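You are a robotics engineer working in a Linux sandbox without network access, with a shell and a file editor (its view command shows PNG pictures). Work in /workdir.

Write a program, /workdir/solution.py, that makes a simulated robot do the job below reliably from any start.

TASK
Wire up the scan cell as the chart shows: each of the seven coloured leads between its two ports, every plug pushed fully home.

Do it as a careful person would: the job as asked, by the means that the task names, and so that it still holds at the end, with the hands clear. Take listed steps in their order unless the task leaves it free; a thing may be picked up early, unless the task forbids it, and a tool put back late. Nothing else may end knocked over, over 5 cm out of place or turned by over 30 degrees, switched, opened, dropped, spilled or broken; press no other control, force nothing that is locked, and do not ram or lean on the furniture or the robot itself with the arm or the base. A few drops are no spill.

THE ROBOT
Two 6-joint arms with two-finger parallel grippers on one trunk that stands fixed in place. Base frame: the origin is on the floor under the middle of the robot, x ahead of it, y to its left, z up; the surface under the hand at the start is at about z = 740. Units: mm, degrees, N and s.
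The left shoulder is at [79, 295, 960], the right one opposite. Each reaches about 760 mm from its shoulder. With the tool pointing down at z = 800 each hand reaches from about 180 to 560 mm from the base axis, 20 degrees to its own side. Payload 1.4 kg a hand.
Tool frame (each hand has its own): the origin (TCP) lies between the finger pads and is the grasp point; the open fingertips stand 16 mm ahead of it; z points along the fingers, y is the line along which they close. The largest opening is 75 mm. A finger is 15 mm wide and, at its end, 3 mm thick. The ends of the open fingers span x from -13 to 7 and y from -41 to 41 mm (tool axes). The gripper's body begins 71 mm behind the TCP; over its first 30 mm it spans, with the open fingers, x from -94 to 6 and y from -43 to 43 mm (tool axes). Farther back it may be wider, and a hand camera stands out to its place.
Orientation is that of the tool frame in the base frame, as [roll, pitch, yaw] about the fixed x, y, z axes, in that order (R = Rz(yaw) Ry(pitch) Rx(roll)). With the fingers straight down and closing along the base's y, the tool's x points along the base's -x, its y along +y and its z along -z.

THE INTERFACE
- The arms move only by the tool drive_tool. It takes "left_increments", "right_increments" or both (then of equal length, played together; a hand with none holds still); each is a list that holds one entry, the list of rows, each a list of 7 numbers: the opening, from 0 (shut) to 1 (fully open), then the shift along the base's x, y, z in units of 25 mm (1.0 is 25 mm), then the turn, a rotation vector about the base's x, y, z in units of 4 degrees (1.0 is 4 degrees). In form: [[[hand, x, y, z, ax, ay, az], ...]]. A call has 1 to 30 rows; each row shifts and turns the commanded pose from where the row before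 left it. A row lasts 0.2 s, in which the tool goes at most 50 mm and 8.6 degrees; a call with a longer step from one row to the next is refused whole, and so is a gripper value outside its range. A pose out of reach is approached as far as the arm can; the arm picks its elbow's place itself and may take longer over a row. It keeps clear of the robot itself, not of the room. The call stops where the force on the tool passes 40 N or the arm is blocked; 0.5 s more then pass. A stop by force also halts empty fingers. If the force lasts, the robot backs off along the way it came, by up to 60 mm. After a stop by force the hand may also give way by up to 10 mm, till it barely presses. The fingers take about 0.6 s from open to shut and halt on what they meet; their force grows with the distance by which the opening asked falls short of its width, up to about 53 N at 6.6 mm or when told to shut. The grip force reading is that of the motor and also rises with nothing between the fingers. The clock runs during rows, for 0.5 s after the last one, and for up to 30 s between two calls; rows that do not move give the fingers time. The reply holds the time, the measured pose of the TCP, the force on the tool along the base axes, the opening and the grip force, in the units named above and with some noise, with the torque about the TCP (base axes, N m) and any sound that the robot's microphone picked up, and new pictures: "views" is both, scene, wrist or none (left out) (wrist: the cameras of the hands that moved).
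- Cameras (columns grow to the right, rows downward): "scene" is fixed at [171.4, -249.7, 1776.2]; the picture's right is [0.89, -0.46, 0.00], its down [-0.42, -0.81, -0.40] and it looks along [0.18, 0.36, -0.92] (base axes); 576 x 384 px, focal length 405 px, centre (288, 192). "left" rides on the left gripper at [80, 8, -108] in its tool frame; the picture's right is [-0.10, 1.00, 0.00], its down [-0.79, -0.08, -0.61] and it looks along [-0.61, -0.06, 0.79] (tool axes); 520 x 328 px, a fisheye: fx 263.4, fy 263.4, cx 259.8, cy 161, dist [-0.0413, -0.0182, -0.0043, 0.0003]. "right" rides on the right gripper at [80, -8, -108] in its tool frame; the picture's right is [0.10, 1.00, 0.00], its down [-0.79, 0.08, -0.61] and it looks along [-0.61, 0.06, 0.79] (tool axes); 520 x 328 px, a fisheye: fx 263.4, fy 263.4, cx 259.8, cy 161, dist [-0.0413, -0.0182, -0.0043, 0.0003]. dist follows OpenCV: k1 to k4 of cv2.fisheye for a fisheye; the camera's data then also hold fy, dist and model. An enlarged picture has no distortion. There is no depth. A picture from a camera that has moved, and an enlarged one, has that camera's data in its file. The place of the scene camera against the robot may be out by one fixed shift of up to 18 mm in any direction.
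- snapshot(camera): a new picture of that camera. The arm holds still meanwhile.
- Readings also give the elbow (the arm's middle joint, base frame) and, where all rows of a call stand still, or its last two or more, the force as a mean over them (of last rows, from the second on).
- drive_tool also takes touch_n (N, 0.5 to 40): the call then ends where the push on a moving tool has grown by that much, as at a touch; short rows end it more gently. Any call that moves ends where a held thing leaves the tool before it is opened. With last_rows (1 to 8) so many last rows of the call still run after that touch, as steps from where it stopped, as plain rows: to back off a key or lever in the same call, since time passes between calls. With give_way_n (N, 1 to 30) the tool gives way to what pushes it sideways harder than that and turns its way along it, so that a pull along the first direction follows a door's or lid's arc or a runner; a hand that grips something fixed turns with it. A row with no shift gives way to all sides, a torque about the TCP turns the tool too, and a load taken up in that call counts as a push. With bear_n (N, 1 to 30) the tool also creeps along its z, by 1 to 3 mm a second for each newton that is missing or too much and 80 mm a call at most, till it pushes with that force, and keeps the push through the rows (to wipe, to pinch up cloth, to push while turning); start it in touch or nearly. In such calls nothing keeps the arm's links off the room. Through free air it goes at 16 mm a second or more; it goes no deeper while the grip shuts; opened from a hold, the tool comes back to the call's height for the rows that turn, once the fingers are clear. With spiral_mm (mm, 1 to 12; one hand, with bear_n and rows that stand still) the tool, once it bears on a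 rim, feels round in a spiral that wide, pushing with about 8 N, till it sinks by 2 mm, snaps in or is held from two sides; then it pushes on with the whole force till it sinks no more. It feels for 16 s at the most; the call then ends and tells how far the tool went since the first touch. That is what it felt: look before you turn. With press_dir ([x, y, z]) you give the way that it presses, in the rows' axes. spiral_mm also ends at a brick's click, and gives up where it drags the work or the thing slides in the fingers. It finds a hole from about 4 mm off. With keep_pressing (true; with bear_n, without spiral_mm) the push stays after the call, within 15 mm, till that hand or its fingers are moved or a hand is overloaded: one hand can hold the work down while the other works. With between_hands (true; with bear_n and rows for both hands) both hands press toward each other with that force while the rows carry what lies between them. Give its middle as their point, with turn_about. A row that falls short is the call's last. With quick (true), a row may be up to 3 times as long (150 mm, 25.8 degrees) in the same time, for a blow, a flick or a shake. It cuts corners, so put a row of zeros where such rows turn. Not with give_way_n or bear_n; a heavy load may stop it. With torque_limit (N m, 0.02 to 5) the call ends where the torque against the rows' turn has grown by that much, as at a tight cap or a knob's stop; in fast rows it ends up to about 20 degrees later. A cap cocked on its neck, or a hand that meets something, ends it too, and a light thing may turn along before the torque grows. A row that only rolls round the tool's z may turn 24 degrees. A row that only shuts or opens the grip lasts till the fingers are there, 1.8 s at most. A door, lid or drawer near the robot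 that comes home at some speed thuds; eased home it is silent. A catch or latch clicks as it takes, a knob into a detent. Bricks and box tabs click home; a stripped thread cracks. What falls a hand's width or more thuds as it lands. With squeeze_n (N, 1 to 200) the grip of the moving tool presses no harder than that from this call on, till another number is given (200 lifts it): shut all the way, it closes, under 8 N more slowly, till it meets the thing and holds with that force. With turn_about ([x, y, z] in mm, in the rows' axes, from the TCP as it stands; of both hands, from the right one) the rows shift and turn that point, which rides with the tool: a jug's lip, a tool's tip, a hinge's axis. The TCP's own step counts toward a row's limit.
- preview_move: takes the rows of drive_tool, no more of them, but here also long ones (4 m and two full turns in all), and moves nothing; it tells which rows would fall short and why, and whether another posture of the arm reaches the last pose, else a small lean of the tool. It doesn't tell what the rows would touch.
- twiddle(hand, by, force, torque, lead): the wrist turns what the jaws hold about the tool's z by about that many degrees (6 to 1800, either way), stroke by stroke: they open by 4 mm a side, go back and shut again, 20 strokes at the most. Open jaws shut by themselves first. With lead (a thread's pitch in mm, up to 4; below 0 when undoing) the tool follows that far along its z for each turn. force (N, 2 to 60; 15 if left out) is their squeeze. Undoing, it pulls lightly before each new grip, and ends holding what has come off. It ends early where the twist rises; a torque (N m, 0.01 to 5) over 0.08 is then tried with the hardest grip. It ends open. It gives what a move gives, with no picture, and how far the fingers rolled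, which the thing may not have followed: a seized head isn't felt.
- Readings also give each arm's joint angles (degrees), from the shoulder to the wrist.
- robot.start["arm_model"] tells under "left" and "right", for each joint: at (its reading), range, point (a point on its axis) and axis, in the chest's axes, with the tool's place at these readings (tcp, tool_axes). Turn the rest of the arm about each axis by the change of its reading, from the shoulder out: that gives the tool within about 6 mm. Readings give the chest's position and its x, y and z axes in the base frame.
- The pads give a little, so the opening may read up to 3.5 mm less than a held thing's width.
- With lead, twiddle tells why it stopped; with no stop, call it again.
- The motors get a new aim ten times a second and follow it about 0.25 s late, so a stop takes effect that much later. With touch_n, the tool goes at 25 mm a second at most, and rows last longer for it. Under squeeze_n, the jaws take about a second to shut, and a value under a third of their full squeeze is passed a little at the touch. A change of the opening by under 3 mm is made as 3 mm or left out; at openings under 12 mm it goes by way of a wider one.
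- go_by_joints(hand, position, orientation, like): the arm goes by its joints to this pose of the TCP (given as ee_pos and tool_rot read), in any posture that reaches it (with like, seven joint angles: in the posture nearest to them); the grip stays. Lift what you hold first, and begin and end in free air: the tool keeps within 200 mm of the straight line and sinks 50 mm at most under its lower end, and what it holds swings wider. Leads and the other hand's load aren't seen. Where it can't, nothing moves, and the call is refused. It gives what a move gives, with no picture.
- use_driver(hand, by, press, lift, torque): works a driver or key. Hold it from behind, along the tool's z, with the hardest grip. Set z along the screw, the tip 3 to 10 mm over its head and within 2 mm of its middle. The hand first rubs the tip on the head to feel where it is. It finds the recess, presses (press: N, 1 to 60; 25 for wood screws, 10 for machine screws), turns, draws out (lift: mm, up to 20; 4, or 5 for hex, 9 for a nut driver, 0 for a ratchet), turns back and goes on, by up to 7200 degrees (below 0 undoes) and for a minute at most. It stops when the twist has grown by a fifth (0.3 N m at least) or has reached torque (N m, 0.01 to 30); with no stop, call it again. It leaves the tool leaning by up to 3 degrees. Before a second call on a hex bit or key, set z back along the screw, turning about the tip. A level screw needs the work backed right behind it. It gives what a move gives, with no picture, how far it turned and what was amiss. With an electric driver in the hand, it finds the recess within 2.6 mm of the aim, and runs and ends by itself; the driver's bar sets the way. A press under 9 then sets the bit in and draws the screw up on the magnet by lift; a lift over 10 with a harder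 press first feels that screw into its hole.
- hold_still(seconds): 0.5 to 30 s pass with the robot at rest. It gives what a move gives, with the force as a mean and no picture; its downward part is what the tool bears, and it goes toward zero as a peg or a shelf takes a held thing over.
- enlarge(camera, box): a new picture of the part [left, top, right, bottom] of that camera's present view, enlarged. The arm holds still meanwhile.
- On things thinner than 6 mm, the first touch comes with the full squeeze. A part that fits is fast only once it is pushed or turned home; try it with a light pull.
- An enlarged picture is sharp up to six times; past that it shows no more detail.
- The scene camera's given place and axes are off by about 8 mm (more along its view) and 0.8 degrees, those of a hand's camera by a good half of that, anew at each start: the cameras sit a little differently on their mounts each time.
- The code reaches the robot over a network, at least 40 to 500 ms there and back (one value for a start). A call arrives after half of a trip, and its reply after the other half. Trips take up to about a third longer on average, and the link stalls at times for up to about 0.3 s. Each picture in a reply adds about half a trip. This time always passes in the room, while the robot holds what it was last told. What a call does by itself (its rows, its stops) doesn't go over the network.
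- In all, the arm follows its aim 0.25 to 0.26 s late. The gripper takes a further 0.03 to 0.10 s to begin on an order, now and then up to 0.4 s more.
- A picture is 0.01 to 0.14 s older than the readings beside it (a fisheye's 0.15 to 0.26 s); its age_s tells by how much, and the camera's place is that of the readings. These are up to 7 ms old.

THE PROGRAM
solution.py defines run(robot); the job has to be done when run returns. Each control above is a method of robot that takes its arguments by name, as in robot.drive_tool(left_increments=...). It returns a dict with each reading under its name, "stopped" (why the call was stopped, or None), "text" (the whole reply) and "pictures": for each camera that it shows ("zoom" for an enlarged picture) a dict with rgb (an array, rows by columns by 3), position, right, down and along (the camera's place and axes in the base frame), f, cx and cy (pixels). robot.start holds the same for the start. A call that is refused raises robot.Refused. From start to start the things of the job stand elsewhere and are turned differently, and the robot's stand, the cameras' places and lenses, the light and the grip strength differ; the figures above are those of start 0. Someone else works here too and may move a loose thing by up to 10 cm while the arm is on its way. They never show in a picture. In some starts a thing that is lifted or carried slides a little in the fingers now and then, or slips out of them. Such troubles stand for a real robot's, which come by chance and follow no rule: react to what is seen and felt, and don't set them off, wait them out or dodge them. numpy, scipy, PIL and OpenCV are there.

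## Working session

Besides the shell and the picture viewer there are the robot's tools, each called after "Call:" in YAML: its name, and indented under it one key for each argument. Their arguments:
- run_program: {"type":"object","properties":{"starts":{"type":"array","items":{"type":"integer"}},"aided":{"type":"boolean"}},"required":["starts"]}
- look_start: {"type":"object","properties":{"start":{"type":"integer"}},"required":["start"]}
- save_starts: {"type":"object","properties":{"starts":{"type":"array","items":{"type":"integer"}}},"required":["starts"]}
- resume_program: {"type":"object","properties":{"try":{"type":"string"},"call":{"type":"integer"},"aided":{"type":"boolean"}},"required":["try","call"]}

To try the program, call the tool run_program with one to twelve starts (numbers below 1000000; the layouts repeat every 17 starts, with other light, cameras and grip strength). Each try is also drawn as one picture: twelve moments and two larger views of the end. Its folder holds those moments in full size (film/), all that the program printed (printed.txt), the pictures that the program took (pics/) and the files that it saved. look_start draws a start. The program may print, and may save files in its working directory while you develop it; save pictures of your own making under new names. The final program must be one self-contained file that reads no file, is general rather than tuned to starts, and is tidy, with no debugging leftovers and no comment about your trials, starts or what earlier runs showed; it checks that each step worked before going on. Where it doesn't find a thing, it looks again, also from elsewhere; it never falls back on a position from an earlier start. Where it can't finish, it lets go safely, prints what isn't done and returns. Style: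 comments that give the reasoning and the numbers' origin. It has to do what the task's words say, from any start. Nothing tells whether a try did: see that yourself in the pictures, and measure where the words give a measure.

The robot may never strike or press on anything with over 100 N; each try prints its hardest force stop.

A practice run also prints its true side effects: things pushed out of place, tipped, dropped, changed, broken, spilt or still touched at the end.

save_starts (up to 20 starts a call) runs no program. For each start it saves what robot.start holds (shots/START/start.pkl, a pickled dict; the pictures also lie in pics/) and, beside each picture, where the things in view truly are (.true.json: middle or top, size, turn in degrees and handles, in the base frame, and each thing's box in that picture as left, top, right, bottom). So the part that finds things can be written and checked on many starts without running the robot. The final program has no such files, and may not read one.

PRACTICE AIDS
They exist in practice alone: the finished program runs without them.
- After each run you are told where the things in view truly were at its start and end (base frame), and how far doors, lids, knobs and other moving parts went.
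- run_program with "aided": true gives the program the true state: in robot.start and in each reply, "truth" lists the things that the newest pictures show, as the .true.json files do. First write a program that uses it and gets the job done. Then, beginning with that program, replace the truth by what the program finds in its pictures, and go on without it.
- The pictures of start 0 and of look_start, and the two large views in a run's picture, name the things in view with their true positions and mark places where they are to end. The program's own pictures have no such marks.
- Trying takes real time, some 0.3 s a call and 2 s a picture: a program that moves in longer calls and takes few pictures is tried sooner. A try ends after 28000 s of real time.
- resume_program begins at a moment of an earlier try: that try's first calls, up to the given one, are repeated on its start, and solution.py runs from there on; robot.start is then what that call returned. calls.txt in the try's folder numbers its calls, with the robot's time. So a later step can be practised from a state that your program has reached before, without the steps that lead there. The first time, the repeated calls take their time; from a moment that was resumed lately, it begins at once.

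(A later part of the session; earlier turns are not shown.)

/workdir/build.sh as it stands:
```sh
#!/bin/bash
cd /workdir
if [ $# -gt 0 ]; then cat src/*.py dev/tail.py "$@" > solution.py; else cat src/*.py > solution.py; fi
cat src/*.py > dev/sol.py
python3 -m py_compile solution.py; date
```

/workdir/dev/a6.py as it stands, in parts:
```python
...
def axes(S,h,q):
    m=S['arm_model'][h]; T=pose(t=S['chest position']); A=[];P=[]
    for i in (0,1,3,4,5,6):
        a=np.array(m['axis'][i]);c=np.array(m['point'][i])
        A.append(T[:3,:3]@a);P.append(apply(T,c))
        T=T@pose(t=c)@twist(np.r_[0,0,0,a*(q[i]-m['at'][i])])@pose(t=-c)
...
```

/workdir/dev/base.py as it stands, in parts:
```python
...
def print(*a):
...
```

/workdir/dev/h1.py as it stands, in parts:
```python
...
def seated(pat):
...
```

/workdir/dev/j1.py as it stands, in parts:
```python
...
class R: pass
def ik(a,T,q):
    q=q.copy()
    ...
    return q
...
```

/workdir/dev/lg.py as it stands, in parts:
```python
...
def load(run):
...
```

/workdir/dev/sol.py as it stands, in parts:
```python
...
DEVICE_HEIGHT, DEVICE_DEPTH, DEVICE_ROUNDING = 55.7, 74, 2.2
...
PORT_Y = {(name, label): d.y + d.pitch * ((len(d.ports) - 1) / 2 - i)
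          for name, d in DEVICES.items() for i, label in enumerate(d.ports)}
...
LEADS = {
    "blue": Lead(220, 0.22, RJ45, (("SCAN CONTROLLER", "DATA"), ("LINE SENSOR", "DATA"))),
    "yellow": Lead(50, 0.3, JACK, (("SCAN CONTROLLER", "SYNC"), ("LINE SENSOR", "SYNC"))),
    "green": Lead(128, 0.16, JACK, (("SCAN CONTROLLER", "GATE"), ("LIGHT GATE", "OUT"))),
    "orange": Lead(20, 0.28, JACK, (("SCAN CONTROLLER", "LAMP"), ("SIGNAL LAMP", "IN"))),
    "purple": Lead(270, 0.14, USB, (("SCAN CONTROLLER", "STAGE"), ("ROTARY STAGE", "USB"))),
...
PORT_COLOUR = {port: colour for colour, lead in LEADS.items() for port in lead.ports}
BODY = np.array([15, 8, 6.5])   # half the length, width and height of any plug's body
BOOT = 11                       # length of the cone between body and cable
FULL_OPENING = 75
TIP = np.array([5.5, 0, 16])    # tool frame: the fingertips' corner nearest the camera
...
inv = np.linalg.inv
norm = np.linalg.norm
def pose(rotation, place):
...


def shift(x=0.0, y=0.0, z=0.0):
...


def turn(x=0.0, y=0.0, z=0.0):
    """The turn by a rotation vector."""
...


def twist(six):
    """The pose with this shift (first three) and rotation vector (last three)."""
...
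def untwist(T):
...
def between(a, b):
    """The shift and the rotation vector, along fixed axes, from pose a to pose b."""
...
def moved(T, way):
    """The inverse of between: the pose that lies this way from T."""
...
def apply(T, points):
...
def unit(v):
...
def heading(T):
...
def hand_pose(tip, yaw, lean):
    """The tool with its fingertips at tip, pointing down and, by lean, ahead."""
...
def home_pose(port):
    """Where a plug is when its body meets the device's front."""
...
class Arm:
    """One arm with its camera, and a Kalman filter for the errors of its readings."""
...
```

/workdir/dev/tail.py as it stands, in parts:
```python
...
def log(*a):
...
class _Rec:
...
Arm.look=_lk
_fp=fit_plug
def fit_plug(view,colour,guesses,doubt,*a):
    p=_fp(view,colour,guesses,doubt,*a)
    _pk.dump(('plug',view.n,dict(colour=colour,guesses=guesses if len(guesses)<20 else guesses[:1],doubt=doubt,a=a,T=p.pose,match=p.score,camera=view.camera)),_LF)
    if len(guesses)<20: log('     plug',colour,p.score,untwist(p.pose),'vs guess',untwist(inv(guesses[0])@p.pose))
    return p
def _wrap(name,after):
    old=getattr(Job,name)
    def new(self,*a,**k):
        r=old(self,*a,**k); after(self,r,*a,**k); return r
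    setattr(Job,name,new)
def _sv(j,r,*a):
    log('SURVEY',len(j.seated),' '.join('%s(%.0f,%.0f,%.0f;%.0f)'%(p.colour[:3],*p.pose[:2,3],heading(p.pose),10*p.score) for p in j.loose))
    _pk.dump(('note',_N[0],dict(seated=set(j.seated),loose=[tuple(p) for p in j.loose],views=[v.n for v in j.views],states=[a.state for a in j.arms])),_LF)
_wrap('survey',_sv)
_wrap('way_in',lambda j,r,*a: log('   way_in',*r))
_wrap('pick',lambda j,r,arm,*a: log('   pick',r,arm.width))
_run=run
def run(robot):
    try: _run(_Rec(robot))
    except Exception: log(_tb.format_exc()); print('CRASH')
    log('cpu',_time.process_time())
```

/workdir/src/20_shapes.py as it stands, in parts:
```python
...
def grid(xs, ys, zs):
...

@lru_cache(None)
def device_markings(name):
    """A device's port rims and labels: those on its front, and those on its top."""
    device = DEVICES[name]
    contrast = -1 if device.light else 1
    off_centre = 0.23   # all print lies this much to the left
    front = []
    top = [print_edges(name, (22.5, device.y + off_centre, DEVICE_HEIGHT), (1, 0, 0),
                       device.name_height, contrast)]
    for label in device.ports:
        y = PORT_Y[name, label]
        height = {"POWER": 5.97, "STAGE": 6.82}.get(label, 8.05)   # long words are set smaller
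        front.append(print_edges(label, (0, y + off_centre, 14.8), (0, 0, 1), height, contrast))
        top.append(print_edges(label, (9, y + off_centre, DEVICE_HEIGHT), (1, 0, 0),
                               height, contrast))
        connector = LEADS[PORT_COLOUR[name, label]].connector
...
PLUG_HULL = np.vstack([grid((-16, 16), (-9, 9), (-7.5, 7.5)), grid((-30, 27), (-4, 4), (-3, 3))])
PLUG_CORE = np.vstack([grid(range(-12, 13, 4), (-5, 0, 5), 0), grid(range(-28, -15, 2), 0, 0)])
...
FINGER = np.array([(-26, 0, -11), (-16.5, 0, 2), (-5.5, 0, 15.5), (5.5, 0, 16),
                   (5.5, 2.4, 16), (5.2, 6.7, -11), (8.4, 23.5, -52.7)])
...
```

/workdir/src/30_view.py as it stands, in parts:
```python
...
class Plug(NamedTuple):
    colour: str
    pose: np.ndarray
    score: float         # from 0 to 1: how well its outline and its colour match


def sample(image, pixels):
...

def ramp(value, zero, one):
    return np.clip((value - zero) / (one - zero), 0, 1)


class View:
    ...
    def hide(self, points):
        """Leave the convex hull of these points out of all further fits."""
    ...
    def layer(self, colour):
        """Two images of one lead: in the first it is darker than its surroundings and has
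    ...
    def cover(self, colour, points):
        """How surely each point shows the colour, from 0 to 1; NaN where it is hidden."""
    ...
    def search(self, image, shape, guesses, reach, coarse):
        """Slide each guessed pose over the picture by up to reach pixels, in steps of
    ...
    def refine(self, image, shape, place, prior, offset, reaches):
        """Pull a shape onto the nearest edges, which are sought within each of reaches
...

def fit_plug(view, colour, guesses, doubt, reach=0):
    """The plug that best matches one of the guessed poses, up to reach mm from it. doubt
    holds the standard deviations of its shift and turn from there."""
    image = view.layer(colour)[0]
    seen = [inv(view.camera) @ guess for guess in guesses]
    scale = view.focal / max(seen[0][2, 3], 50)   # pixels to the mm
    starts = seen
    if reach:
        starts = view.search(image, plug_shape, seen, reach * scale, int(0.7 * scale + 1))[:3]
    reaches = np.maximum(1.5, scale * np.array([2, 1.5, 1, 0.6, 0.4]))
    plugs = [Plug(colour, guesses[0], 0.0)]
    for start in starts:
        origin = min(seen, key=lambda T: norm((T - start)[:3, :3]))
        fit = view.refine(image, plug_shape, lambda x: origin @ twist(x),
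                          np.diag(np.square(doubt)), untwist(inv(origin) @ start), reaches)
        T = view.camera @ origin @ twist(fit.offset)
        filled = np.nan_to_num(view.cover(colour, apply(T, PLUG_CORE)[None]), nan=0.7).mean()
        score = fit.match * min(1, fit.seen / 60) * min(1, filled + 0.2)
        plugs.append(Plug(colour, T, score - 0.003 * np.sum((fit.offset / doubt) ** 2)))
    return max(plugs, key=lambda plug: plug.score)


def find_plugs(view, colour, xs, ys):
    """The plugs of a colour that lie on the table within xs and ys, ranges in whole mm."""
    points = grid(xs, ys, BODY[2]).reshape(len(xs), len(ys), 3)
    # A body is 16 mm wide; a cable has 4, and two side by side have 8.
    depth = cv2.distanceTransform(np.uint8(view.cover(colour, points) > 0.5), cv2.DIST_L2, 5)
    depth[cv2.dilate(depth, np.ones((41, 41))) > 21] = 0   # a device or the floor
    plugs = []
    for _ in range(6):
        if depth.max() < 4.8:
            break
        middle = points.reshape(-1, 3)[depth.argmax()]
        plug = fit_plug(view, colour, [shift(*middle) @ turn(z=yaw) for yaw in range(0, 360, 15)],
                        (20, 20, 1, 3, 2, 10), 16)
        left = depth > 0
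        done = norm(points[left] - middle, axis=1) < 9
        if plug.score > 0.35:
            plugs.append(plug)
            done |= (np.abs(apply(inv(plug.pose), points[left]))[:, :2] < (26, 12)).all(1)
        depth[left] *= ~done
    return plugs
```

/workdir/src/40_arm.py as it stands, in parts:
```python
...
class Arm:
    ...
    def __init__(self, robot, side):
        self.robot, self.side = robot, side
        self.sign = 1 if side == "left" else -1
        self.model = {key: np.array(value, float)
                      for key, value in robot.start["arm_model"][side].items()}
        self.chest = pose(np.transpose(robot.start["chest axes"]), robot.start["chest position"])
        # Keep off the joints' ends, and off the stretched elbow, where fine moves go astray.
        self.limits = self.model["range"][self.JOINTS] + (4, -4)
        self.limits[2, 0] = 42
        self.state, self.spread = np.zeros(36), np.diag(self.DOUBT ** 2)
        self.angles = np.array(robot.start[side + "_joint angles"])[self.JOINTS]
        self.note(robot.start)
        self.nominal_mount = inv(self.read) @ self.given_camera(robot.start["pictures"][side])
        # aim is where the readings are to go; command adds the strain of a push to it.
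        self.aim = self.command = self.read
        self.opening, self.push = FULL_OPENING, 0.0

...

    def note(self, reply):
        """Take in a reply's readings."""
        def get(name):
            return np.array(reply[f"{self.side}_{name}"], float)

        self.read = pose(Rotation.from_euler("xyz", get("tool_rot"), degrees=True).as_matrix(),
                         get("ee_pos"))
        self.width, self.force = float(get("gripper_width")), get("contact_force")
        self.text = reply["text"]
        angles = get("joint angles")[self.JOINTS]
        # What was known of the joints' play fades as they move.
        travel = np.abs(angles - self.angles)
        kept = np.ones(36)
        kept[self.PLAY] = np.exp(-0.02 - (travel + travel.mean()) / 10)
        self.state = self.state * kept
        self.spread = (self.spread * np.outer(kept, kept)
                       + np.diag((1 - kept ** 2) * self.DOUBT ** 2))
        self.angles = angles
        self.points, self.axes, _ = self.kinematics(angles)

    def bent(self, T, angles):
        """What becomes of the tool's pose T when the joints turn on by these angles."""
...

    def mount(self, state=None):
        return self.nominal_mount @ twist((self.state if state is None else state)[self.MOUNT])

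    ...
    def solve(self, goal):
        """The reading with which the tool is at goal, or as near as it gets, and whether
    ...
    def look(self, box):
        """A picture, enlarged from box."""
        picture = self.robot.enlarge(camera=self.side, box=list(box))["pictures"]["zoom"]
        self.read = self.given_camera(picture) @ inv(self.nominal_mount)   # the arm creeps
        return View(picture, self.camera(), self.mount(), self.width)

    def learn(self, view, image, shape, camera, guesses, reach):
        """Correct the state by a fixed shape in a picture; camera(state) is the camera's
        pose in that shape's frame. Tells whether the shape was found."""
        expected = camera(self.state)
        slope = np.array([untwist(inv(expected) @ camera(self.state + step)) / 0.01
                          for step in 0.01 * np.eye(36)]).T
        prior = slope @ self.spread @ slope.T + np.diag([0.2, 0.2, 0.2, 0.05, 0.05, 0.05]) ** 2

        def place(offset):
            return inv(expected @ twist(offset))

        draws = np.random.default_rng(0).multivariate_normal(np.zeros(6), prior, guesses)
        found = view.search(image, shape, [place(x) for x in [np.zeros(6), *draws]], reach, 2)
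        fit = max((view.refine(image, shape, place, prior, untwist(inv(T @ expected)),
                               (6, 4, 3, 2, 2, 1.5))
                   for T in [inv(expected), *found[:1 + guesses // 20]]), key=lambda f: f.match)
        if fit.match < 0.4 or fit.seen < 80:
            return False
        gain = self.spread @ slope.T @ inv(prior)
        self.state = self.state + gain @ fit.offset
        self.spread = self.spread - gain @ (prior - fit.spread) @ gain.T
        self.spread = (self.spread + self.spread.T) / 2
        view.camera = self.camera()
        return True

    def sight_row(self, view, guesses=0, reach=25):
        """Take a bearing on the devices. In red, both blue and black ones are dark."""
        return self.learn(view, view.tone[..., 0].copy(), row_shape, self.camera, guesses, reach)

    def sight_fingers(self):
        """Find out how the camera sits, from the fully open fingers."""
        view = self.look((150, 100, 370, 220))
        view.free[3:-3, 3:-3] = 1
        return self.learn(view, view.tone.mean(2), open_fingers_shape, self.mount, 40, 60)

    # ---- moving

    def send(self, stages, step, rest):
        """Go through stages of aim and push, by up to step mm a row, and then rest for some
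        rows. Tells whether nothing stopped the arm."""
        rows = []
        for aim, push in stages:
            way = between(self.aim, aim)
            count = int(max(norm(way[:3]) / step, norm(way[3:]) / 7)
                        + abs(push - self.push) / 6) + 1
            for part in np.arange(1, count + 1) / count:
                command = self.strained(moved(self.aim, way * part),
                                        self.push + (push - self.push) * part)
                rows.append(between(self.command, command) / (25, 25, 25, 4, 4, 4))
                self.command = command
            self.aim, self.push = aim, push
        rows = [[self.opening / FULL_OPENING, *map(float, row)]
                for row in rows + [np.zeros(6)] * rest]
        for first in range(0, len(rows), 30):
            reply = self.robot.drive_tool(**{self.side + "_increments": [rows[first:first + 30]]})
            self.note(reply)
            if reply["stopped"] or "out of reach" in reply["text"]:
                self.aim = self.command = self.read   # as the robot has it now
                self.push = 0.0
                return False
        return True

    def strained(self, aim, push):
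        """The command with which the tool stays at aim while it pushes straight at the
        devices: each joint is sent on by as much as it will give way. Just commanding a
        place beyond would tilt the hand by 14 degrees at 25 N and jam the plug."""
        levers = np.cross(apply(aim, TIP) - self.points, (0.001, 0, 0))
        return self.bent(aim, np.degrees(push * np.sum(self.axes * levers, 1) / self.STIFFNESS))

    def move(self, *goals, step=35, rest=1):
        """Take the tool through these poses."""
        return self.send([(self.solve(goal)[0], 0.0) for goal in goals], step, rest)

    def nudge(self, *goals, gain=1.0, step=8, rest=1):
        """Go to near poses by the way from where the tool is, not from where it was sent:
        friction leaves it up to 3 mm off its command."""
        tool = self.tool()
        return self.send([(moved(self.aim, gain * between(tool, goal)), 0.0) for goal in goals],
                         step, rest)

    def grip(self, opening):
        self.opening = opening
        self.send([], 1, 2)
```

View /workdir/tmp/a.png

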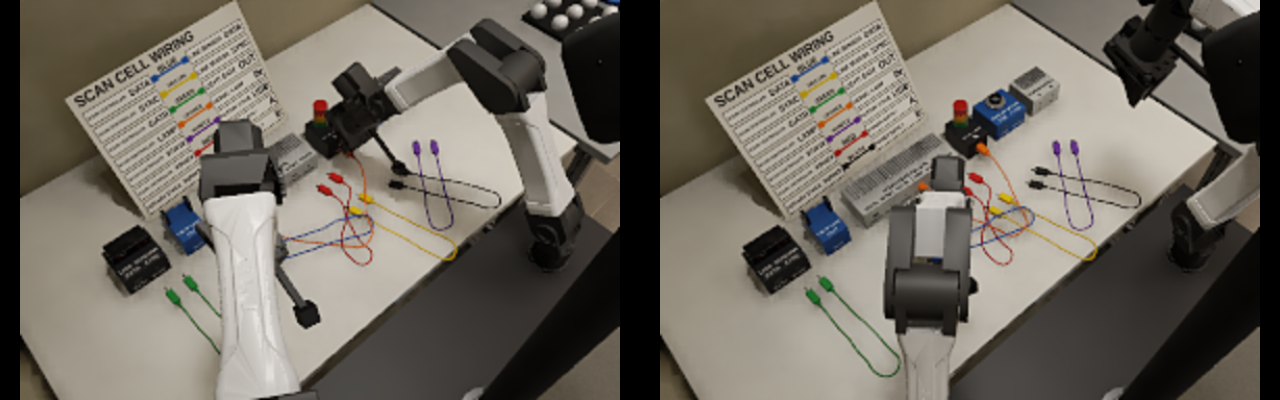

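```bash
cd /workdir/dev; cat > j4.py <<'E'
from j1 import *
np.set_printoptions(precision=1,floatmode='fixed')
L=load('012_start1'); r=R(); r.start=L[0][2]; a=Arm(r,'left')
for y in (-30,100,300,430):
    T=inv(a.BASE)@hand_pose((-37,y,28),0,30); nose=apply(inv(a.BASE),(0,y,31.5)); q=ik(a,T,np.array([0.,50,80,0,90,0]))
    out=[]
    for back in ([-8,0,2,0,0,0],[0,0,0,3,0,0],[0,0,0,0,1,0],[0,0,0,0,0,2],[-8,0,2,3,-1,0]):
        B=shift(*nose)@twist(back)@shift(*-nose)@T; out.append(ik(a,B,q)-q)
    print(y,q,*out)
E
python3 j4.py | sed 's/  */ /g'
```

```text
-30 [ 38.5 62.8 55.3 37.6 108.1 34.6] [ 0.5 -2.0 3.5 -1.3 0.2 0.5] [ 0.8 2.7 -5.4 4.5 2.5 -0.2] [-0.2 1.0 -2.3 2.2 -0.7 0.1] [ 0.2 0.8 -1.8 1.6 0.9 2.2] [ 1.5 -0.5 0.7 1.0 3.3 0.2]
100 [ 25.7 45.6 88.7 18.2 102.5 22.7] [ 0.4 -1.6 2.4 -0.7 0.2 0.4] [ 1.0 1.0 -2.1 2.3 2.9 -0.3] [-0.2 0.5 -1.5 1.9 -0.5 0.0] [ 0.3 0.3 -0.7 0.8 1.1 2.1] [ 1.7 -1.1 1.8 -0.3 3.5 0.1]
300 [ -0.0 37.1 104.9 8.1 90.0 -0.0] [-0.0 -1.6 2.3 -0.7 -0.0 -0.0] [ 1.3 0.1 -0.0 -0.0 3.2 -0.4] [ 0.0 0.5 -1.4 2.0 0.0 -0.0] [ 0.4 0.0 -0.0 0.0 1.2 2.1] [ 1.3 -2.0 3.7 -2.7 3.3 -0.4]
430 [-17.4 40.7 98.1 12.4 81.4 -15.2] [-0.3 -1.6 2.4 -0.7 -0.2 -0.3] [ 1.2 -0.6 1.2 -1.5 3.1 -0.4] [ 0.1 0.5 -1.4 1.9 0.3 -0.0] [ 0.4 -0.2 0.4 -0.5 1.2 2.1] [ 0.8 -2.6 4.9 -4.1 2.6 -0.6]
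```

```bash
cd /workdir; mkdir -p old; cp -r src old/src_v1; python3 - <<'E'
import re
p='src/40_arm.py'; s=open(p).read()
s=s[:s.index("    # ---- moving")]+'''    # ---- moving

    def send(self, stages, step, rest):
        """Go through stages of aim and push, by up to step mm a row, and then rest for some
        rows. Tells whether nothing stopped the arm."""
        rows = []
        for aim, push in stages:
            way = between(self.aim, aim)
            count = int(max(norm(way[:3]) / step, norm(way[3:]) / 7)
                        + abs(push - self.push) / 6) + 1
            for part in np.arange(1, count + 1) / count:
                command = self.strained(moved(self.aim, way * part),
                                        self.push + (push - self.push) * part)
                rows.append(between(self.command, command) / (25, 25, 25, 4, 4, 4))
                self.command = command
            self.aim, self.push = aim, push
        rows = [[self.opening / FULL_OPENING, *map(float, row)]
                for row in rows + [np.zeros(6)] * rest]
        for first in range(0, len(rows), 30):
            reply = self.robot.drive_tool(**{self.side + "_increments": [rows[first:first + 30]]})
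            self.note(reply)
            if reply["stopped"]:
                self.aim = self.command = self.read   # as the robot has it now
                self.push = 0.0
                return False
        return True

    def strained(self, aim, push):
        """The command with which the tool stays at aim while it pushes straight at the
        devices: each joint is sent on by as much as it will give way. Just commanding a
        place beyond would tilt the hand by 14 degrees at 25 N and jam the plug."""
        levers = np.cross(apply(aim, TIP) - self.points, (0.001, 0, 0))
        return self.bent(aim, np.degrees(push * np.sum(self.axes * levers, 1) / self.STIFFNESS))

    def move(self, *goals, step=40, rest=0):
        """Take the tool through these poses. The way is reckoned from where it is, not from
        where it was sent: friction leaves it some millimetres off its command."""
        self.aim = self.command = self.solve(self.tool())[0]
        return self.send([(self.solve(goal)[0], 0.0) for goal in goals], step, rest)

    def run_up(self, goal, point):
        """Poses that lead to goal, with a point of the tool on a straight line along x.
        After a small correction the joints stick or jump, and the tool ends 2 mm off. On
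        this way each joint turns by more than its play and then slows down, always alike,
        so that the tool comes back to within 0.5 mm."""
        point = apply(goal, point)
        hinges = apply(self.BASE, self.points) + self.state[:3]
        slope = np.radians(np.cross(self.axes, point - hinges)).T
        back = np.array([-8, 0, 2])
        wrist = max(((-3, 2.5, 2), (-3, -2.5, -2)), key=lambda turns: abs(
            np.linalg.solve(slope[:, :3], back - slope[:, 3:] @ turns)[0]))
        away = np.r_[back, wrist @ self.axes[3:]]
        return [shift(*point) @ twist(part * away) @ shift(*-point) @ goal
                for part in (1, 1, 0.6, 0.3, 0.15, 0.07, 0)]

    def grip(self, opening):
        self.opening = opening
        self.send([], 1, 2)
'''
s=s.replace('''        self.text = reply["text"]
''','''        self.listen(reply)
''')
s=s.replace('''    def note(self, reply):''','''    def listen(self, reply):
        """A plug snaps as it goes home, and pops if it is torn out."""
        for line in reply["text"].splitlines():
            if line.startswith("heard"):
                self.snaps += line.count("snap")
                self.pops += line.count("pop")

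    def note(self, reply):''')
s=s.replace('''        self.note(robot.start)
''','''        self.snaps = self.pops = 0
        self.note(robot.start)
''')
s=s.replace('''        picture = self.robot.enlarge(camera=self.side, box=list(box))["pictures"]["zoom"]
''','''        reply = self.robot.enlarge(camera=self.side, box=list(box))
        self.listen(reply)
        picture = reply["pictures"]["zoom"]
''')
open(p,'w').write(s)

p='src/20_shapes.py'; s=open(p).read()
s=s.rstrip('\n')+'''


@lru_cache(None)
def hand_surface(opening):
    """Points all over the fingers, the gripper's body and the camera, in the tool frame."""
    z = np.r_[16:-12:-3, -16:-70:-6]
    front = np.interp(z, (-70, -13, 2, 16), (-67, -27.5, -16.5, -5.5))
    ridge = np.interp(z, FINGER[:3:-1, 2], FINGER[:3:-1, 1])
    finger = np.vstack([np.c_[front + part * (TIP[0] - front), opening / 2 + y, z]
                        for part in (0, 0.5, 1) for y in (0 * z, 2.4 + part * (ridge - 2.4))])
    return np.vstack([finger, finger * (1, -1, 1), grid((-94, -44, 6), (-45, 45), (-71, -110)),
                      grid((40, 70, 105), (-30, 0, 30), (-90, -130))])

'''
open(p,'w').write(s)

p='src/30_view.py'; s=open(p).read()
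s=s.replace('''    score: float         # from 0 to 1: how well its outline and its colour match
''','''    score: float         # from 0 to 1: how well its outline and its colour match
    spread: np.ndarray   # covariance of the pose, as a twist in its own frame
''')
s=s.replace('''def ramp(value''','''def variances(*deviations):
    return np.diag(np.square(deviations))


def ramp(value''')
a=s.index('def fit_plug'); b=s.index('def find_plugs')
s=s[:a]+'''def fit_plug(view, colour, guesses, prior, reach=0, aloft=False):
    """The plug that best matches one of the guessed poses, up to reach mm from it. prior is
    the covariance of its shift and turn from there."""
    image = view.layer(colour)[0]
    if aloft:   # no shadow joins it, so its brightness has true edges as well
        image = image + view.tone.min(2)
    seen = [inv(view.camera) @ guess for guess in guesses]
    plugs = [Plug(colour, guesses[0], 0.0, prior)]
    if seen[0][2, 3] < 60:
        return plugs[0]
    scale = view.focal / seen[0][2, 3]   # pixels to the mm
    starts = seen
    if reach:
        starts = view.search(image, plug_shape, seen, reach * scale, int(0.7 * scale + 1))[:3]
    reaches = np.maximum(1.5, scale * np.array([2, 1.5, 1, 0.6, 0.4]))
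    for start in starts:
        origin = min(seen, key=lambda T: norm((T - start)[:3, :3]))
        fit = view.refine(image, plug_shape, lambda x: origin @ twist(x), prior,
                          untwist(inv(origin) @ start), reaches)
        T = view.camera @ origin @ twist(fit.offset)
        filled = np.nan_to_num(view.cover(colour, apply(T, PLUG_CORE)[None]), nan=0.7).mean()
        score = fit.match * min(1, fit.seen / 60) * min(1, filled + 0.2)
        strain = fit.offset @ inv(prior) @ fit.offset
        plugs.append(Plug(colour, T, score - 0.003 * strain, fit.spread))
    return max(plugs, key=lambda plug: plug.score)


'''+s[b:].replace('(20, 20, 1, 3, 2, 10)','variances(20, 20, 1, 3, 2, 10)')
open(p,'w').write(s)
E
cat > src/45_table.py <<'E'

# ---------------------------------------------------------------- the table

class Table:
    """What is known of the leads."""

    def __init__(self):
        self.seated = set()   # ports whose plug is home
        self.loose = []       # the other plugs, as last seen
        self.views = []       # pictures since anything was last moved

    def open_ports(self, colour):
        return [port for port in LEADS[colour].ports if port not in self.seated]

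    def others(self, plug):
        """The loose plugs except for this one, which may have been measured anew."""
        itself = min(self.loose, key=lambda other: norm((other.pose - plug.pose)[:2, 3])
                     + 1e3 * (other.colour != plug.colour))
        return [other for other in self.loose if other is not itself]

    def other_end(self, plug):
        """Where a plug's cable enters its other plug, if that is known."""
        ends = [*(home_pose(port) for port in self.seated if PORT_COLOUR[port] == plug.colour),
                *(other.pose for other in self.others(plug) if other.colour == plug.colour),
                plug.pose]
        return apply(ends[0], (-BODY[0] - BOOT, 0, 0))

    def sight(self, arm, view, *plugs):
        """Take a bearing on the devices, past the plugs that stand in front of them."""
        free = view.free.copy()
        for plug in [*map(home_pose, self.seated), *plugs]:
            view.hide(apply(plug, PLUG_HULL))
        found = arm.sight_row(view)
        view.free = free
        return found

    def survey(self, arms):
        """Look at the whole table from both sides."""
        for arm in arms:
            for inner, outer in ((-190, 30), (-30, 150)):
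                left, right = sorted((260 + inner * arm.sign, 260 + outer * arm.sign))
                view = arm.look((left, 0, right, 180))
                self.sight(arm, view)
                self.views.append(view)
        self.seated = {port for port in self.seated
                       if self.shows(PORT_COLOUR[port], home_pose(port)) > 0.3}
        self.loose = []
        for colour in LEADS:
            count = len(self.open_ports(colour))
            if count:
                self.loose += self.find_loose(colour)[:count]

    def find_loose(self, colour):
        """The loose plugs of a colour, the likeliest first."""
        found = []
        for view in self.views:
            free = view.free.copy()
            for port in self.seated.intersection(LEADS[colour].ports):
                view.hide(apply(home_pose(port), PLUG_HULL))
            found += find_plugs(view, colour, range(-335, -2), range(-600, 540))
            view.free = free
        # What one camera takes for a plug has to have the plug's colour in the other, too.
        found = [plug._replace(score=plug.score * self.shows(colour, plug.pose)) for plug in found]
        plugs = []
        for plug in sorted(found, key=lambda plug: -plug.score):
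            if plug.score > 0.3 and all(norm((plug.pose - other.pose)[:2, 3]) > 13
                                        for other in plugs):
                plugs.append(plug)
        return plugs

    def occupied(self, colour, points):
        """From 0 to 1, whether a lead is at each point: all cameras that see it show so."""
        return np.nan_to_num(np.fmin.reduce([view.cover(colour, points) for view in self.views]))

    def shows(self, colour, T):
        """From 0 to 1, whether a plug at this pose would have the colour."""
        return self.occupied(colour, apply(T, PLUG_CORE)[None]).mean()

    def foreign(self, own, points):
        """From 0 to 1, whether any lead but one is at each point."""
        return np.max([self.occupied(colour, points) for colour in LEADS if colour != own], 0)

    def clearance(self, points):
        """The least distance from these points to the devices and the plugs in them."""
        # Fins, posts and the lamp's tower stand on the rear of the housings, up to 135 mm.
        gaps = [box_distance(points, (0, -470, 0), (100, 365, DEVICE_HEIGHT)),
                box_distance(points, (30, -470, 0), (100, 365, 135))]
        return min(*gaps, plug_distance(points, map(home_pose, self.seated)))


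def box_distance(points, low, high):
    """The least distance from any of the points to a box; below zero inside it."""
    out = np.maximum(low - points, points - high)
    return (norm(np.maximum(out, 0), axis=1) + np.minimum(out.max(1), 0)).min()


def plug_distance(points, poses):
    """The least distance from any of the points to plugs at these poses, up to 20 mm."""
    gaps = [20]
    for T in poses:
        local = apply(inv(T), points)
        if np.abs(local).max(1).min() < 45:
            gaps += [box_distance(local, -BODY, BODY), box_distance(local, (-26, -4, -3), (26, 4, 3))]
    return min(gaps)

E
cat > src/48_plan.py <<'E'

# ----------------------------------------------------------------- planning

LEAN = 30    # the arms reach the ports only with the fingers leaning this far ahead
SLACK = 320  # farthest that a lead's ends may be apart: it is 430 mm long and bends at both


class Hold(NamedTuple):
    tool: np.ndarray   # where the fingers shut
    opening: float     # until then
    landing: float     # how far ahead of there they come down, to sweep a cable off
    trouble: float     # below 10 nothing is in their way


def flat(T):
    """The frame on the table under T, with its heading."""
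    return shift(*T[:2, 3]) @ turn(z=heading(T))


def grasp(plug, lean=LEAN, reverse=0):
    """The tool's pose for taking a plug: the fingertips 3.5 mm under its axis, and so far
    back on the body that the fingers stay 5 mm short of the device when it is home."""
    tip = apply(plug @ turn(z=reverse), (-7.5, 0, 0)) - (0, 0, 3.5)
    return hand_pose(np.maximum(tip, (-np.inf, -np.inf, 3)), heading(plug) + reverse, lean)


def can_insert(arm, port):
    return arm.reaches(shift(3) @ grasp(home_pose(port)))


def can_take(arm, tool):
    return arm.reaches(tool, shift(z=65) @ tool)


def covering(port, places):
    """From 0 to 1, how badly a plug in the port would be in the fingers' way at these places.
    Its cable runs straight back for 60 mm and then bends toward the lead's other port."""
    side = np.sign(sum(PORT_Y[p] - PORT_Y[port] for p in LEADS[PORT_COLOUR[port]].ports))
    back = np.arange(0, 160, 5)
    cable = np.c_[-back, PORT_Y[port] + side * np.maximum(back - 60, 0) ** 2 / 260]
    gaps = norm(places[..., None, :2] - cable, axis=-1) - np.where(back < 40, BODY[1], 2)
    return np.max(ramp(gaps, 28, 18) * ramp(back, 190, 90), -1)


def choose(table, setbacks):
    """The plug to take next, and its port."""
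    options = []
    for plug in table.loose:
        ports = table.open_ports(plug.colour)
        ys = [PORT_Y[port] for port in ports]
        others = table.others(plug)
        far_end = table.other_end(plug)
        for port in ports:
            # Finish one lead at a time, so that they lie in layers and don't tangle.
            cost = 8 * setbacks[plug.colour] + 20 * len(ports)
            for other in others:
                place = other.pose[:3, 3]
                if other.colour == plug.colour:
                    cost += 5 * covering(port, place)
                    # Don't drag the other plug along, and rather don't cross over it.
                    cost += 6 * ramp(norm(far_end - home_pose(port)[:3, 3]), 250, 420)
                    cost += 2 * ((plug.pose[1, 3] > place[1]) != (PORT_Y[port] == max(ys)))
                else:
                    cost += 4 * sum(covering(p, place) for p in ports)
                    # A lead with a long way to go would take along any that lies over it.
                    if min(ys) - 40 < place[1] < max(ys) + 40 and len(ports) == 2:
                        way = max(abs(PORT_Y[p] - place[1]) for p in LEADS[other.colour].ports)
                        cost += 1 + 7 * ramp(way, 200, 420)
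            cost += 15 * (sum(other.colour == plug.colour for other in others) < len(ports) - 1)
            options.append((cost, plug, port))
    return min(options, key=lambda option: option[0])[1:]


def crowding(table, plug, tool, opening):
    """A cost for how near the hand comes to the devices and to other plugs. It ends up to
    3 mm off its aim; loose plugs give way."""
    points = apply(tool, hand_surface(opening))
    loose = plug_distance(points, [other.pose for other in table.others(plug)])
    return 40 * ramp(table.clearance(points), 7, 0) ** 2 + 20 * ramp(loose, 4, -1) ** 2


def body_hold(table, plug, lean, reverse):
    """The best way of getting the fingers round a plug's body."""
    tool = grasp(plug.pose, lean, reverse)
    frame = shift(*apply(tool, TIP)[:2]) @ turn(z=heading(plug.pose) + reverse)
    points = grid(range(-40, 47, 2), range(-26, 27, 2), (2, 8, 11, *range(15, 34, 3)))
    x, y, z = points.T
    points = apply(frame, points)[None]
    cables = np.maximum(table.foreign(plug.colour, points),
                        table.occupied(plug.colour, points) * (np.abs(y) > BODY[1] + 3))[0]
    holds = []
    for opening, aside in ((32, 0), (26, 0), (22, 0), (28, 3), (28, -3)):
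        span = np.abs(y - aside) < opening / 2 + 4
        # The fingertips have to pass over a cable that lies alongside.
        rise = 2.5 * (cables[span & (np.abs(x) < 7) & (np.abs(y) > BODY[1]) & (z < 4)].sum() > 2)
        goal = shift(*aside * frame[:2, 1], max(0, 3 + rise - apply(tool, TIP)[2])) @ tool
        trouble = (crowding(table, plug, goal, opening) + rise
                   + 30 / (opening / 2 - abs(aside) - BODY[1]) ** 2 + 0.2 * (32 - opening))
        for landing in (0, 8, -8, 16, -16, 24, -24, 32):
            caught = cables[span & (np.abs(x - landing - 3) < 12) & (z > 4)].sum()
            path = crowding(table, plug, shift(*landing * frame[:2, 0]) @ goal, opening)
            holds.append(Hold(goal, opening, landing, trouble + 0.5 * caught
                              + abs(landing) * (0.1 + 0.05 * path)))
    return min(holds, key=lambda hold: hold.trouble)


def trace(table, plug):
    """Frames along a plug's cable, every 5 mm from its boot on, with x toward the plug."""
    frame, frames = flat(plug.pose) @ shift(-BODY[0] - 7), []
    bends = np.arange(-30, 31, 3)
    ahead = grid(range(-20, -3, 4), (-1.5, 0, 1.5), (2, 5))
    for _ in range(24):
        frames.append(frame)
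        points = np.array([apply(frame @ turn(z=bend), ahead) for bend in bends])
        scores = table.occupied(plug.colour, points).mean(1) - 0.1 * (bends / 30) ** 2
        frame = frame @ turn(z=0.7 * bends[scores.argmax()]) @ shift(-5)
    return frames


def cable_holds(table, plug):
    """Ways of taking a plug by its cable, the best first."""
    opening = 16
    points = grid(range(-12, 13, 2), range(-12, 13, 2), range(2, 34, 3))
    own = (np.abs(points[:, 1]) < 8) & (points[:, 2] < 20)
    holds = []
    for i, frame in enumerate(trace(table, plug)):
        near = apply(frame, points)[None]
        cable = table.occupied(plug.colour, near)[0]
        caught = np.maximum(table.foreign(plug.colour, near)[0], cable * ~own).sum()
        unseen = 10 * ramp(cable[own & (points[:, 2] < 9)].sum(), 15, 5)
        for lean in (10, LEAN):
            tool = hand_pose((*frame[:2, 3], max(0, 3 - i)), (heading(frame) + 90) % 180 - 90, lean)
            holds.append(Hold(tool, opening, 0, crowding(table, plug, tool, opening)
                              + 0.5 * caught + unseen + 0.3 * i + 0.02 * lean))
    return sorted(holds, key=lambda hold: hold.trouble)


def place_costs(table, plug, poses, next_ports):
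    """How bad it would be to leave a plug at each of these poses, given the ports to be
    wired next."""
    places = poses[:, :3, 3]
    around = grid(range(-24, 17, 4), range(-20, 21, 4), (-4.5, 3.5, 9.5, 19.5))
    points = around @ poses[:, :3, :3].transpose(0, 2, 1) + places[:, None]
    costs = table.foreign(plug.colour, points) @ np.where(around[:, 2] < 0, 0.4, 1.0)
    for other in table.others(plug):
        costs += 30 * ramp(norm(apply(inv(other.pose), places)[:, :2] / (2, 1), axis=1), 40, 25)
    for port in PORT_Y:
        weight = 30 if port in table.seated or port in next_ports else 3
        costs += weight * covering(port, places) * (port not in table.open_ports(plug.colour))
    # Keep off the devices and the table's edge, and within the cable's length.
    costs += 0.5 * np.maximum(np.abs(places[:, 0] + 140) - 70, 0)
    return costs + 0.5 * np.maximum(norm(places - table.other_end(plug), axis=1) - SLACK + 20, 0)


def staging_place(table, arms, arm, plug, held, port, next_ports):
    """Where an arm is to lay a plug down: out of the way and, if it is bound for a port,
    where an arm that reaches that port can take it."""
    takers = [other for other in arms if port is None or can_insert(other, port)]
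    poses = np.array([shift(*spot) for spot in
                      grid(range(-210, -69, 20), range(-480, 380, 10), BODY[2])])
    ys = poses[:, 1, 3]
    # The arms reach 170 mm past the robot's middle at most: skip the rest unchecked.
    poses = poses[(arm.sign * (arm.middle() - ys) < 170)
                  & np.any([other.sign * (arm.middle() - ys) < 130 for other in takers], 0)]
    goal = np.mean([PORT_Y[p] for p in table.open_ports(plug.colour)])
    costs = (place_costs(table, plug, poses, next_ports) + 0.02 * np.abs(poses[:, 1, 3] - goal)
             + 0.08 * norm((poses - plug.pose)[:, :2, 3], axis=1))
    poses = poses[np.argsort(costs)]
    for place in poses[:80]:
        # Once let go, the cable may turn the plug and draw it back a little.
        if can_take(arm, place @ inv(held)) and any(
                can_take(other, grasp(place @ shift(y=-15 * other.sign) @ turn(z=25 * other.sign)))
                for other in takers):
            return place
    # The wrist can't turn it all the way at once: turn it as far as it goes.
    for yaw in np.sign(heading(plug.pose)) * np.arange(20, abs(heading(plug.pose)) - 20, 20):
        for place in poses[:8] @ turn(z=yaw):
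            if can_take(arm, place @ inv(held)):
                return place
    return None


def tow_path(table, arm, plug, tool, next_ports):
    """The tool's poses for towing a plug by its cable to a better place."""
    start = apply(tool, TIP) * (1, 1, 0)
    length = norm(start[:2] - plug.pose[:2, 3])
    paths, ends, costs = [], [], []
    for back, aside, _ in grid(range(20, 141, 20), range(-120, 121, 20), 0):
        bend = start + (-0.3 * back, aside, 0)
        place = plug.pose[:3, 3] * (1, 1, 0)
        first = last = unit(place - start)
        path, turned, slack = [], 0, 0
        for tip in [*np.linspace(start, bend, 9)[1:],
                    *np.linspace(bend, start + (-back, aside, 0), 7)[1:]]:
            # The plug follows like a trailer, as long as the cable stays taut.
            way, distance = unit(place - tip), norm(place - tip)
            place, slack = tip + way * min(distance, length), max(slack, length - distance)
            turned += np.degrees(np.arcsin(np.cross(last, way)[2]))
            last = way
            path.append(shift(*tip + (0, 0, 6)) @ turn(z=turned) @ shift(*-start) @ tool)
        paths.append(path[1::2])
        ends.append(shift(*place[:2], BODY[2]) @ turn(z=np.degrees(np.arctan2(last[1], last[0]))))
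        costs.append(0.04 * (back + abs(aside)) + 0.15 * abs(heading(ends[-1])) + 0.5 * slack
                     + 30 * ramp(norm((ends[-1] - plug.pose)[:2, 3]), 40, 20))
    for i in np.argsort(costs + place_costs(table, plug, np.array(ends), next_ports))[:30]:
        if arm.reaches(*paths[i][::3]) and all(
                table.clearance(apply(T, hand_surface(4))) > 3 for T in paths[i]):
            return paths[i]
    return None


def carry_path(start, goal, far_end):
    """Poses by which a plug goes from start to goal. For a long way it rises as high as the
    cable allows: that draws the loop out from among the other leads, instead of sweeping
    them along. It comes down behind the goal, so that the cable trails backward."""
    way = between(start, goal)
    scale = ramp(abs(way[1]), 40, 160)
    path = []
    for part, back, up in ((0, 0.5, 0.85), (0.5, 0.5, 0.85), (0.9, 0.7, 0.6), (1, 0.9, 0)):
        x, y, _ = start[:3, 3] + part * way[:3]
        spare = np.sqrt(max(SLACK ** 2 - (y - far_end[1]) ** 2, 0))
        x += scale * min(0, max(far_end[0] + 26 - back * spare, -230) - x)
        spare = np.sqrt(max(spare ** 2 - (far_end[0] + 26 - x) ** 2, 0))
        turned = moved(start, way * min(1, part + 0.5))
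        path.append(pose(turned[:3, :3], (x, y, max(65, scale * spare * up / 0.85))))
    return path + [goal]

E
cat > src/50_job.py <<'E'

# ------------------------------------------------------------------ the job

CLOSE_UP = (160, 20, 360, 220)   # the part of a hand's picture round its fingertips
SPARE_OPENING = 26               # 5 mm to spare on each side of a plug
FLEX = 0.33                      # mm by which the readings run ahead for each newton of push


class Job:
    def __init__(self, robot):
        self.arms = [Arm(robot, "left"), Arm(robot, "right")]
        self.table = Table()
        self.setbacks = Counter()   # for each colour, steps that failed
        self.detours = Counter()    # for each port, plugs moved out of its way
        self.held = None            # pose of the plug in the working hand, in its tool frame

    def calibrate(self, arm):
        """Find the camera's mount over bare table, then the row of devices."""
        for steps, sight in ((((-250, 230, 100, 5), (-230, 330, 80, 5), (-250, 120, 80, 5)),
                              arm.sight_fingers),
                             (((-150, 170, 130, 20), (-180, 60, 150, 20), (-170, 280, 150, 20)),
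                              lambda: (arm.sight_row(arm.look((60, 20, 460, 240)), 150, 70)
                                       and arm.sight_row(arm.look(CLOSE_UP))))):
            before = arm.state, arm.spread
            for x, y, z, lean in steps:
                arm.move(hand_pose((x, y * arm.sign, z), 0, lean), rest=3)
                if sight():
                    break
                arm.state, arm.spread = before
            else:
                return False
        arm.opening = SPARE_OPENING
        self.park(arm)
        return True

    def park(self, arm, x=-285, y=265, z=300):
        """Go up to where the camera overlooks the table and the other arm has room."""
        goal = hand_pose((x, y * arm.sign - 40, z), 0, 14)
        for _ in range(3):
            rise = max(0, 80 - arm.tip()[2])
            arm.move(shift(z=0.2 * rise) @ arm.tool(), shift(z=rise) @ arm.tool(), goal,
                     step=45, rest=2)
            if norm(between(arm.tool(), goal)) < 25:
                break

    # ---- taking a plug and laying it down

    def inspect(self, arm, plug, yaw):
        """Look at a plug from close by, with the fingers higher than anything else. Gives
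        it as it is found, if it is still there."""
        frame = shift(*plug.pose[:2, 3]) @ turn(z=yaw)
        hover = frame @ hand_pose((-25, 0, 70), 0, LEAN)
        arm.opening = SPARE_OPENING
        if not arm.move(shift(z=45) @ hover, hover, step=45, rest=2):
            return None
        view = arm.look((160, 0, 360, 200))
        self.table.sight(arm, view)
        guesses = [plug.pose @ turn(z=angle) for angle in (0, -12, 12, 180)]
        near = fit_plug(view, plug.colour, guesses, variances(10, 10, 2, 6, 4, 10), 12)
        if near.score < 0.35:
            return None
        # Only views from several sides tell whether it rests on the table or on a cable.
        for other in self.table.views:
            again = fit_plug(other, plug.colour, [near.pose],
                             near.spread + variances(0.6, 0.6, 0.6, 0.3, 0.3, 0.3))
            if again.score > 0.5:
                near = again
        self.table.views.append(view)
        lying = flat(near.pose) @ shift(z=BODY[2])
        log("   inspect", near.score, untwist(inv(lying) @ near.pose)[2:5])
        if (np.abs(untwist(inv(lying) @ near.pose)[2:5]) < (1.3, 8, 4)).all():
            return fit_plug(view, plug.colour, [lying], variances(3, 3, 0.1, 0.3, 0.3, 3))
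        return near

    def close_on(self, arm, hold):
        """Bring the fingers down and shut them. Their place is corrected on the way, as it
        takes only 5 mm to set them down on the plug."""
        ahead = -unit(hold.tool[:3, 0] * (1, 1, 0))
        landing = shift(*hold.landing * ahead) @ hold.tool
        arm.opening = hold.opening
        legs = [(20, shift(z=55) @ landing, shift(z=30) @ landing, shift(z=19) @ landing)]
        if hold.landing:
            legs.append((6, shift(z=4) @ landing))
        for step, *goals in legs + [(6, shift(z=1) @ hold.tool)]:
            if not arm.move(*goals, step=step):
                return False
            log("   leg", between(goals[-1], arm.tool()), arm.force)
        for _ in range(3):
            miss = arm.tip() - apply(hold.tool, TIP)
            if abs(miss @ ahead) < 2.5 and -1.5 < miss[2] < 1.5:
                break
            if miss[2] > 6:   # the fingers stand on something
                return False
            arm.move(shift(*-0.8 * miss) @ arm.tool(), step=4)
            log("   fix", between(hold.tool, arm.tool()), arm.force)
        arm.grip(0)
        return True

    def pick(self, arm, plug, hold):
        """Take a plug by its body and draw it out from under whatever lies on its nose."""
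        if not (self.close_on(arm, hold) and 13.5 < arm.width < 16.5):
            arm.grip(hold.opening)
            return False
        # Shutting centres the plug between the pads and squares it to them.
        tool = arm.tool()
        seen = inv(tool) @ plug.pose
        along, across = unit(seen[:3, 0] * (1, 0, 1)), np.array([0, np.sign(seen[1, 1]), 0])
        self.held = pose(np.c_[along, across, np.cross(along, across)], seen[:3, 3] * (1, 0, 1))
        back = -flat(plug.pose)[:3, 0]
        return arm.move(shift(*12 * back + (0, 0, 5)) @ tool, shift(*30 * back + (0, 0, 10)) @ tool,
                        shift(*35 * back + (0, 0, 55)) @ tool, step=15, rest=1)

    def carry(self, arm, plug, goal, rest):
        path = carry_path(arm.tool() @ self.held, goal, self.table.other_end(plug))
        tools = [T @ inv(self.held) for T in path]
        return arm.move(*filter(arm.reaches, tools[:-1]), tools[-1], rest=rest) and arm.width > 10

    def put_down(self, arm, place):
        tool = place @ inv(self.held)
        if arm.move(shift(z=12) @ tool, step=15):
            arm.move(shift(z=1) @ tool, step=5)
        arm.grip(SPARE_OPENING)
        self.held = None

    def tow(self, plug, next_ports):
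        """Draw a plug that the fingers can't get at into the open, by its cable."""
        arms = sorted(self.arms, key=lambda arm: (arm.tip()[2] > 200,
                                                  arm.sign * (arm.middle() - plug.pose[1, 3])))
        for hold in cable_holds(self.table, plug)[:20]:
            for arm in arms:
                path = (hold.trouble < 30 and can_take(arm, hold.tool)
                        and tow_path(self.table, arm, plug, hold.tool, next_ports))
                if not path:
                    continue
                log("TOW", arm.side, hold.trouble, apply(hold.tool, TIP), apply(path[-1], TIP))
                if arm is not arms[0]:
                    self.park(arms[0])
                done = (arm.move(shift(z=75) @ hold.tool) and self.close_on(arm, hold)
                        and 1 < arm.width < 11 and arm.move(*path, step=15))
                log("   towed", done, arm.width)
                arm.grip(hold.opening)
                return done
        return False

    # ---- plugging in

    def check_held(self, arm, colour):
        """Look at the plug in the hand, against the bright table: in front of a device its
        far end is lost in the shade. Tells whether it is there."""
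        view = arm.look(CLOSE_UP)
        expected = arm.tool() @ self.held
        plug = fit_plug(view, colour, [expected], variances(1, 0.7, 0.7, 1, 1.5, 1), aloft=True)
        if plug.score < 0.75:   # it may have slid or tipped in the fingers
            slid = fit_plug(view, colour, [expected @ turn(y=pitch) for pitch in (0, -10, 10)],
                            variances(6, 1, 3, 1, 5, 1), 12, aloft=True)
            if slid.score > plug.score + 0.1:
                plug = slid
        log("   held", plug.score, untwist(inv(expected) @ plug.pose))
        if plug.score < 0.35:
            return False
        self.held = inv(arm.tool()) @ plug.pose
        self.table.sight(arm, view, plug.pose)
        return True

    def approach(self, arm, goal, nose, *detour, rest):
        poses = arm.run_up(goal @ inv(self.held), apply(self.held, nose))
        return arm.move(*detour, *poses, step=25, rest=rest)

    def line_up(self, arm, colour, touch, nose, *detour):
        """Stop just short of the port and take a bearing there, which shows how far off such
        an approach ends. At the pose touch the nose would just enter."""
        for _ in range(3):
            if not self.approach(arm, touch @ shift(-6), nose, *detour, rest=2) or arm.width < 10:
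                return False
            view = arm.look(CLOSE_UP)
            fit_plug(view, colour, [arm.tool() @ self.held], variances(1, 0.7, 0.7, 1, 0.5, 1))
            seen = self.table.sight(arm, view, arm.tool() @ self.held)
            miss = apply(inv(touch) @ arm.tool() @ self.held, nose) - nose
            log("   dry", miss, untwist(inv(touch) @ arm.tool() @ self.held)[3:])
            if seen and miss[0] < -1.5 and norm(miss[1:]) < 5:
                return True
            detour = ()
        return False

    def press(self, arm, touch, nose, boldly):
        """Slide the plug in and push it home. Tells whether it snapped in."""
        snaps = arm.snaps
        free = self.approach(arm, touch @ shift(1.5), nose, rest=0)
        log("   entry", apply(inv(touch) @ arm.tool() @ self.held, nose) - nose, arm.force)
        mouth = shift(-1.5) @ arm.aim
        home = shift(nose[0] - BODY[0]) @ mouth
        # A light push takes the nose in by 4 mm or more, unless it has missed.
        free = free and arm.send([(shift(5.5) @ mouth, 7)], 2, 1)
        depth = apply(inv(touch) @ arm.tool() @ self.held, nose)[0] - nose[0] - FLEX * arm.push
        log("   depth", depth, apply(inv(touch) @ arm.tool() @ self.held, nose)[1:], arm.force)
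        for force in (21, 28):
            if free and arm.snaps == snaps and depth > (1 if boldly else 3):
                # Held for long, a firm push would count as a blocked arm.
                arm.send([(home, 8), (home, force), (home, force), (home, 0)], 2, 0)
                log("   pushed", apply(inv(touch) @ arm.tool() @ self.held, nose) - nose, arm.force)
                if apply(inv(touch) @ arm.tool() @ self.held, nose)[0] - nose[0] < 5:
                    break
        if arm.snaps > snaps:
            if arm.push:
                arm.send([(arm.aim, 0)], 2, 0)
            return True
        arm.send([(mouth, 0), (shift(-16) @ mouth, 0)], 5, 0)
        return False

    def insert(self, arm, plug, port):
        home = home_pose(port)
        length = LEADS[plug.colour].connector.nose
        touch, nose = home @ shift(-length), np.array([BODY[0] + length, 0, 0])
        if not (self.carry(arm, plug, shift(-110, 0, 27) @ home, 2)
                and self.check_held(arm, plug.colour)):
            return False
        detour = [shift(-22, 0, 20) @ touch @ inv(self.held)]   # over the neighbours' cables
        # The camera looks along the plug, so height is what it judges least well.
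        for rise in (0, 0, -1.5, 1.5):
            aim = shift(z=rise) @ touch
            if not self.line_up(arm, plug.colour, aim, nose, *detour):
                return False
            if self.press(arm, aim, nose, rise != 0):
                self.table.seated.add(port)
                self.table.sight(arm, arm.look(CLOSE_UP))
                log("   SEATED", untwist(inv(home) @ arm.tool() @ self.held))
                arm.grip(SPARE_OPENING)
                self.held = None
                return True
            log("   MISSED")
            detour = []
        return False

    # ---- one step after the other

    def handlings(self, plug, port, next_ports):
        """Ways of dealing with a plug, the best first: arm, lean, reverse, and the place to
        lay it down at, or None to plug it in."""
        side = (PORT_Y[port] if port else plug.pose[1, 3]) - self.arms[0].middle()
        arms = sorted(self.arms, key=lambda arm: -arm.sign * side)
        for arm in arms:
            if port and can_insert(arm, port) and can_take(arm, grasp(plug.pose)):
                yield arm, LEAN, 0, None
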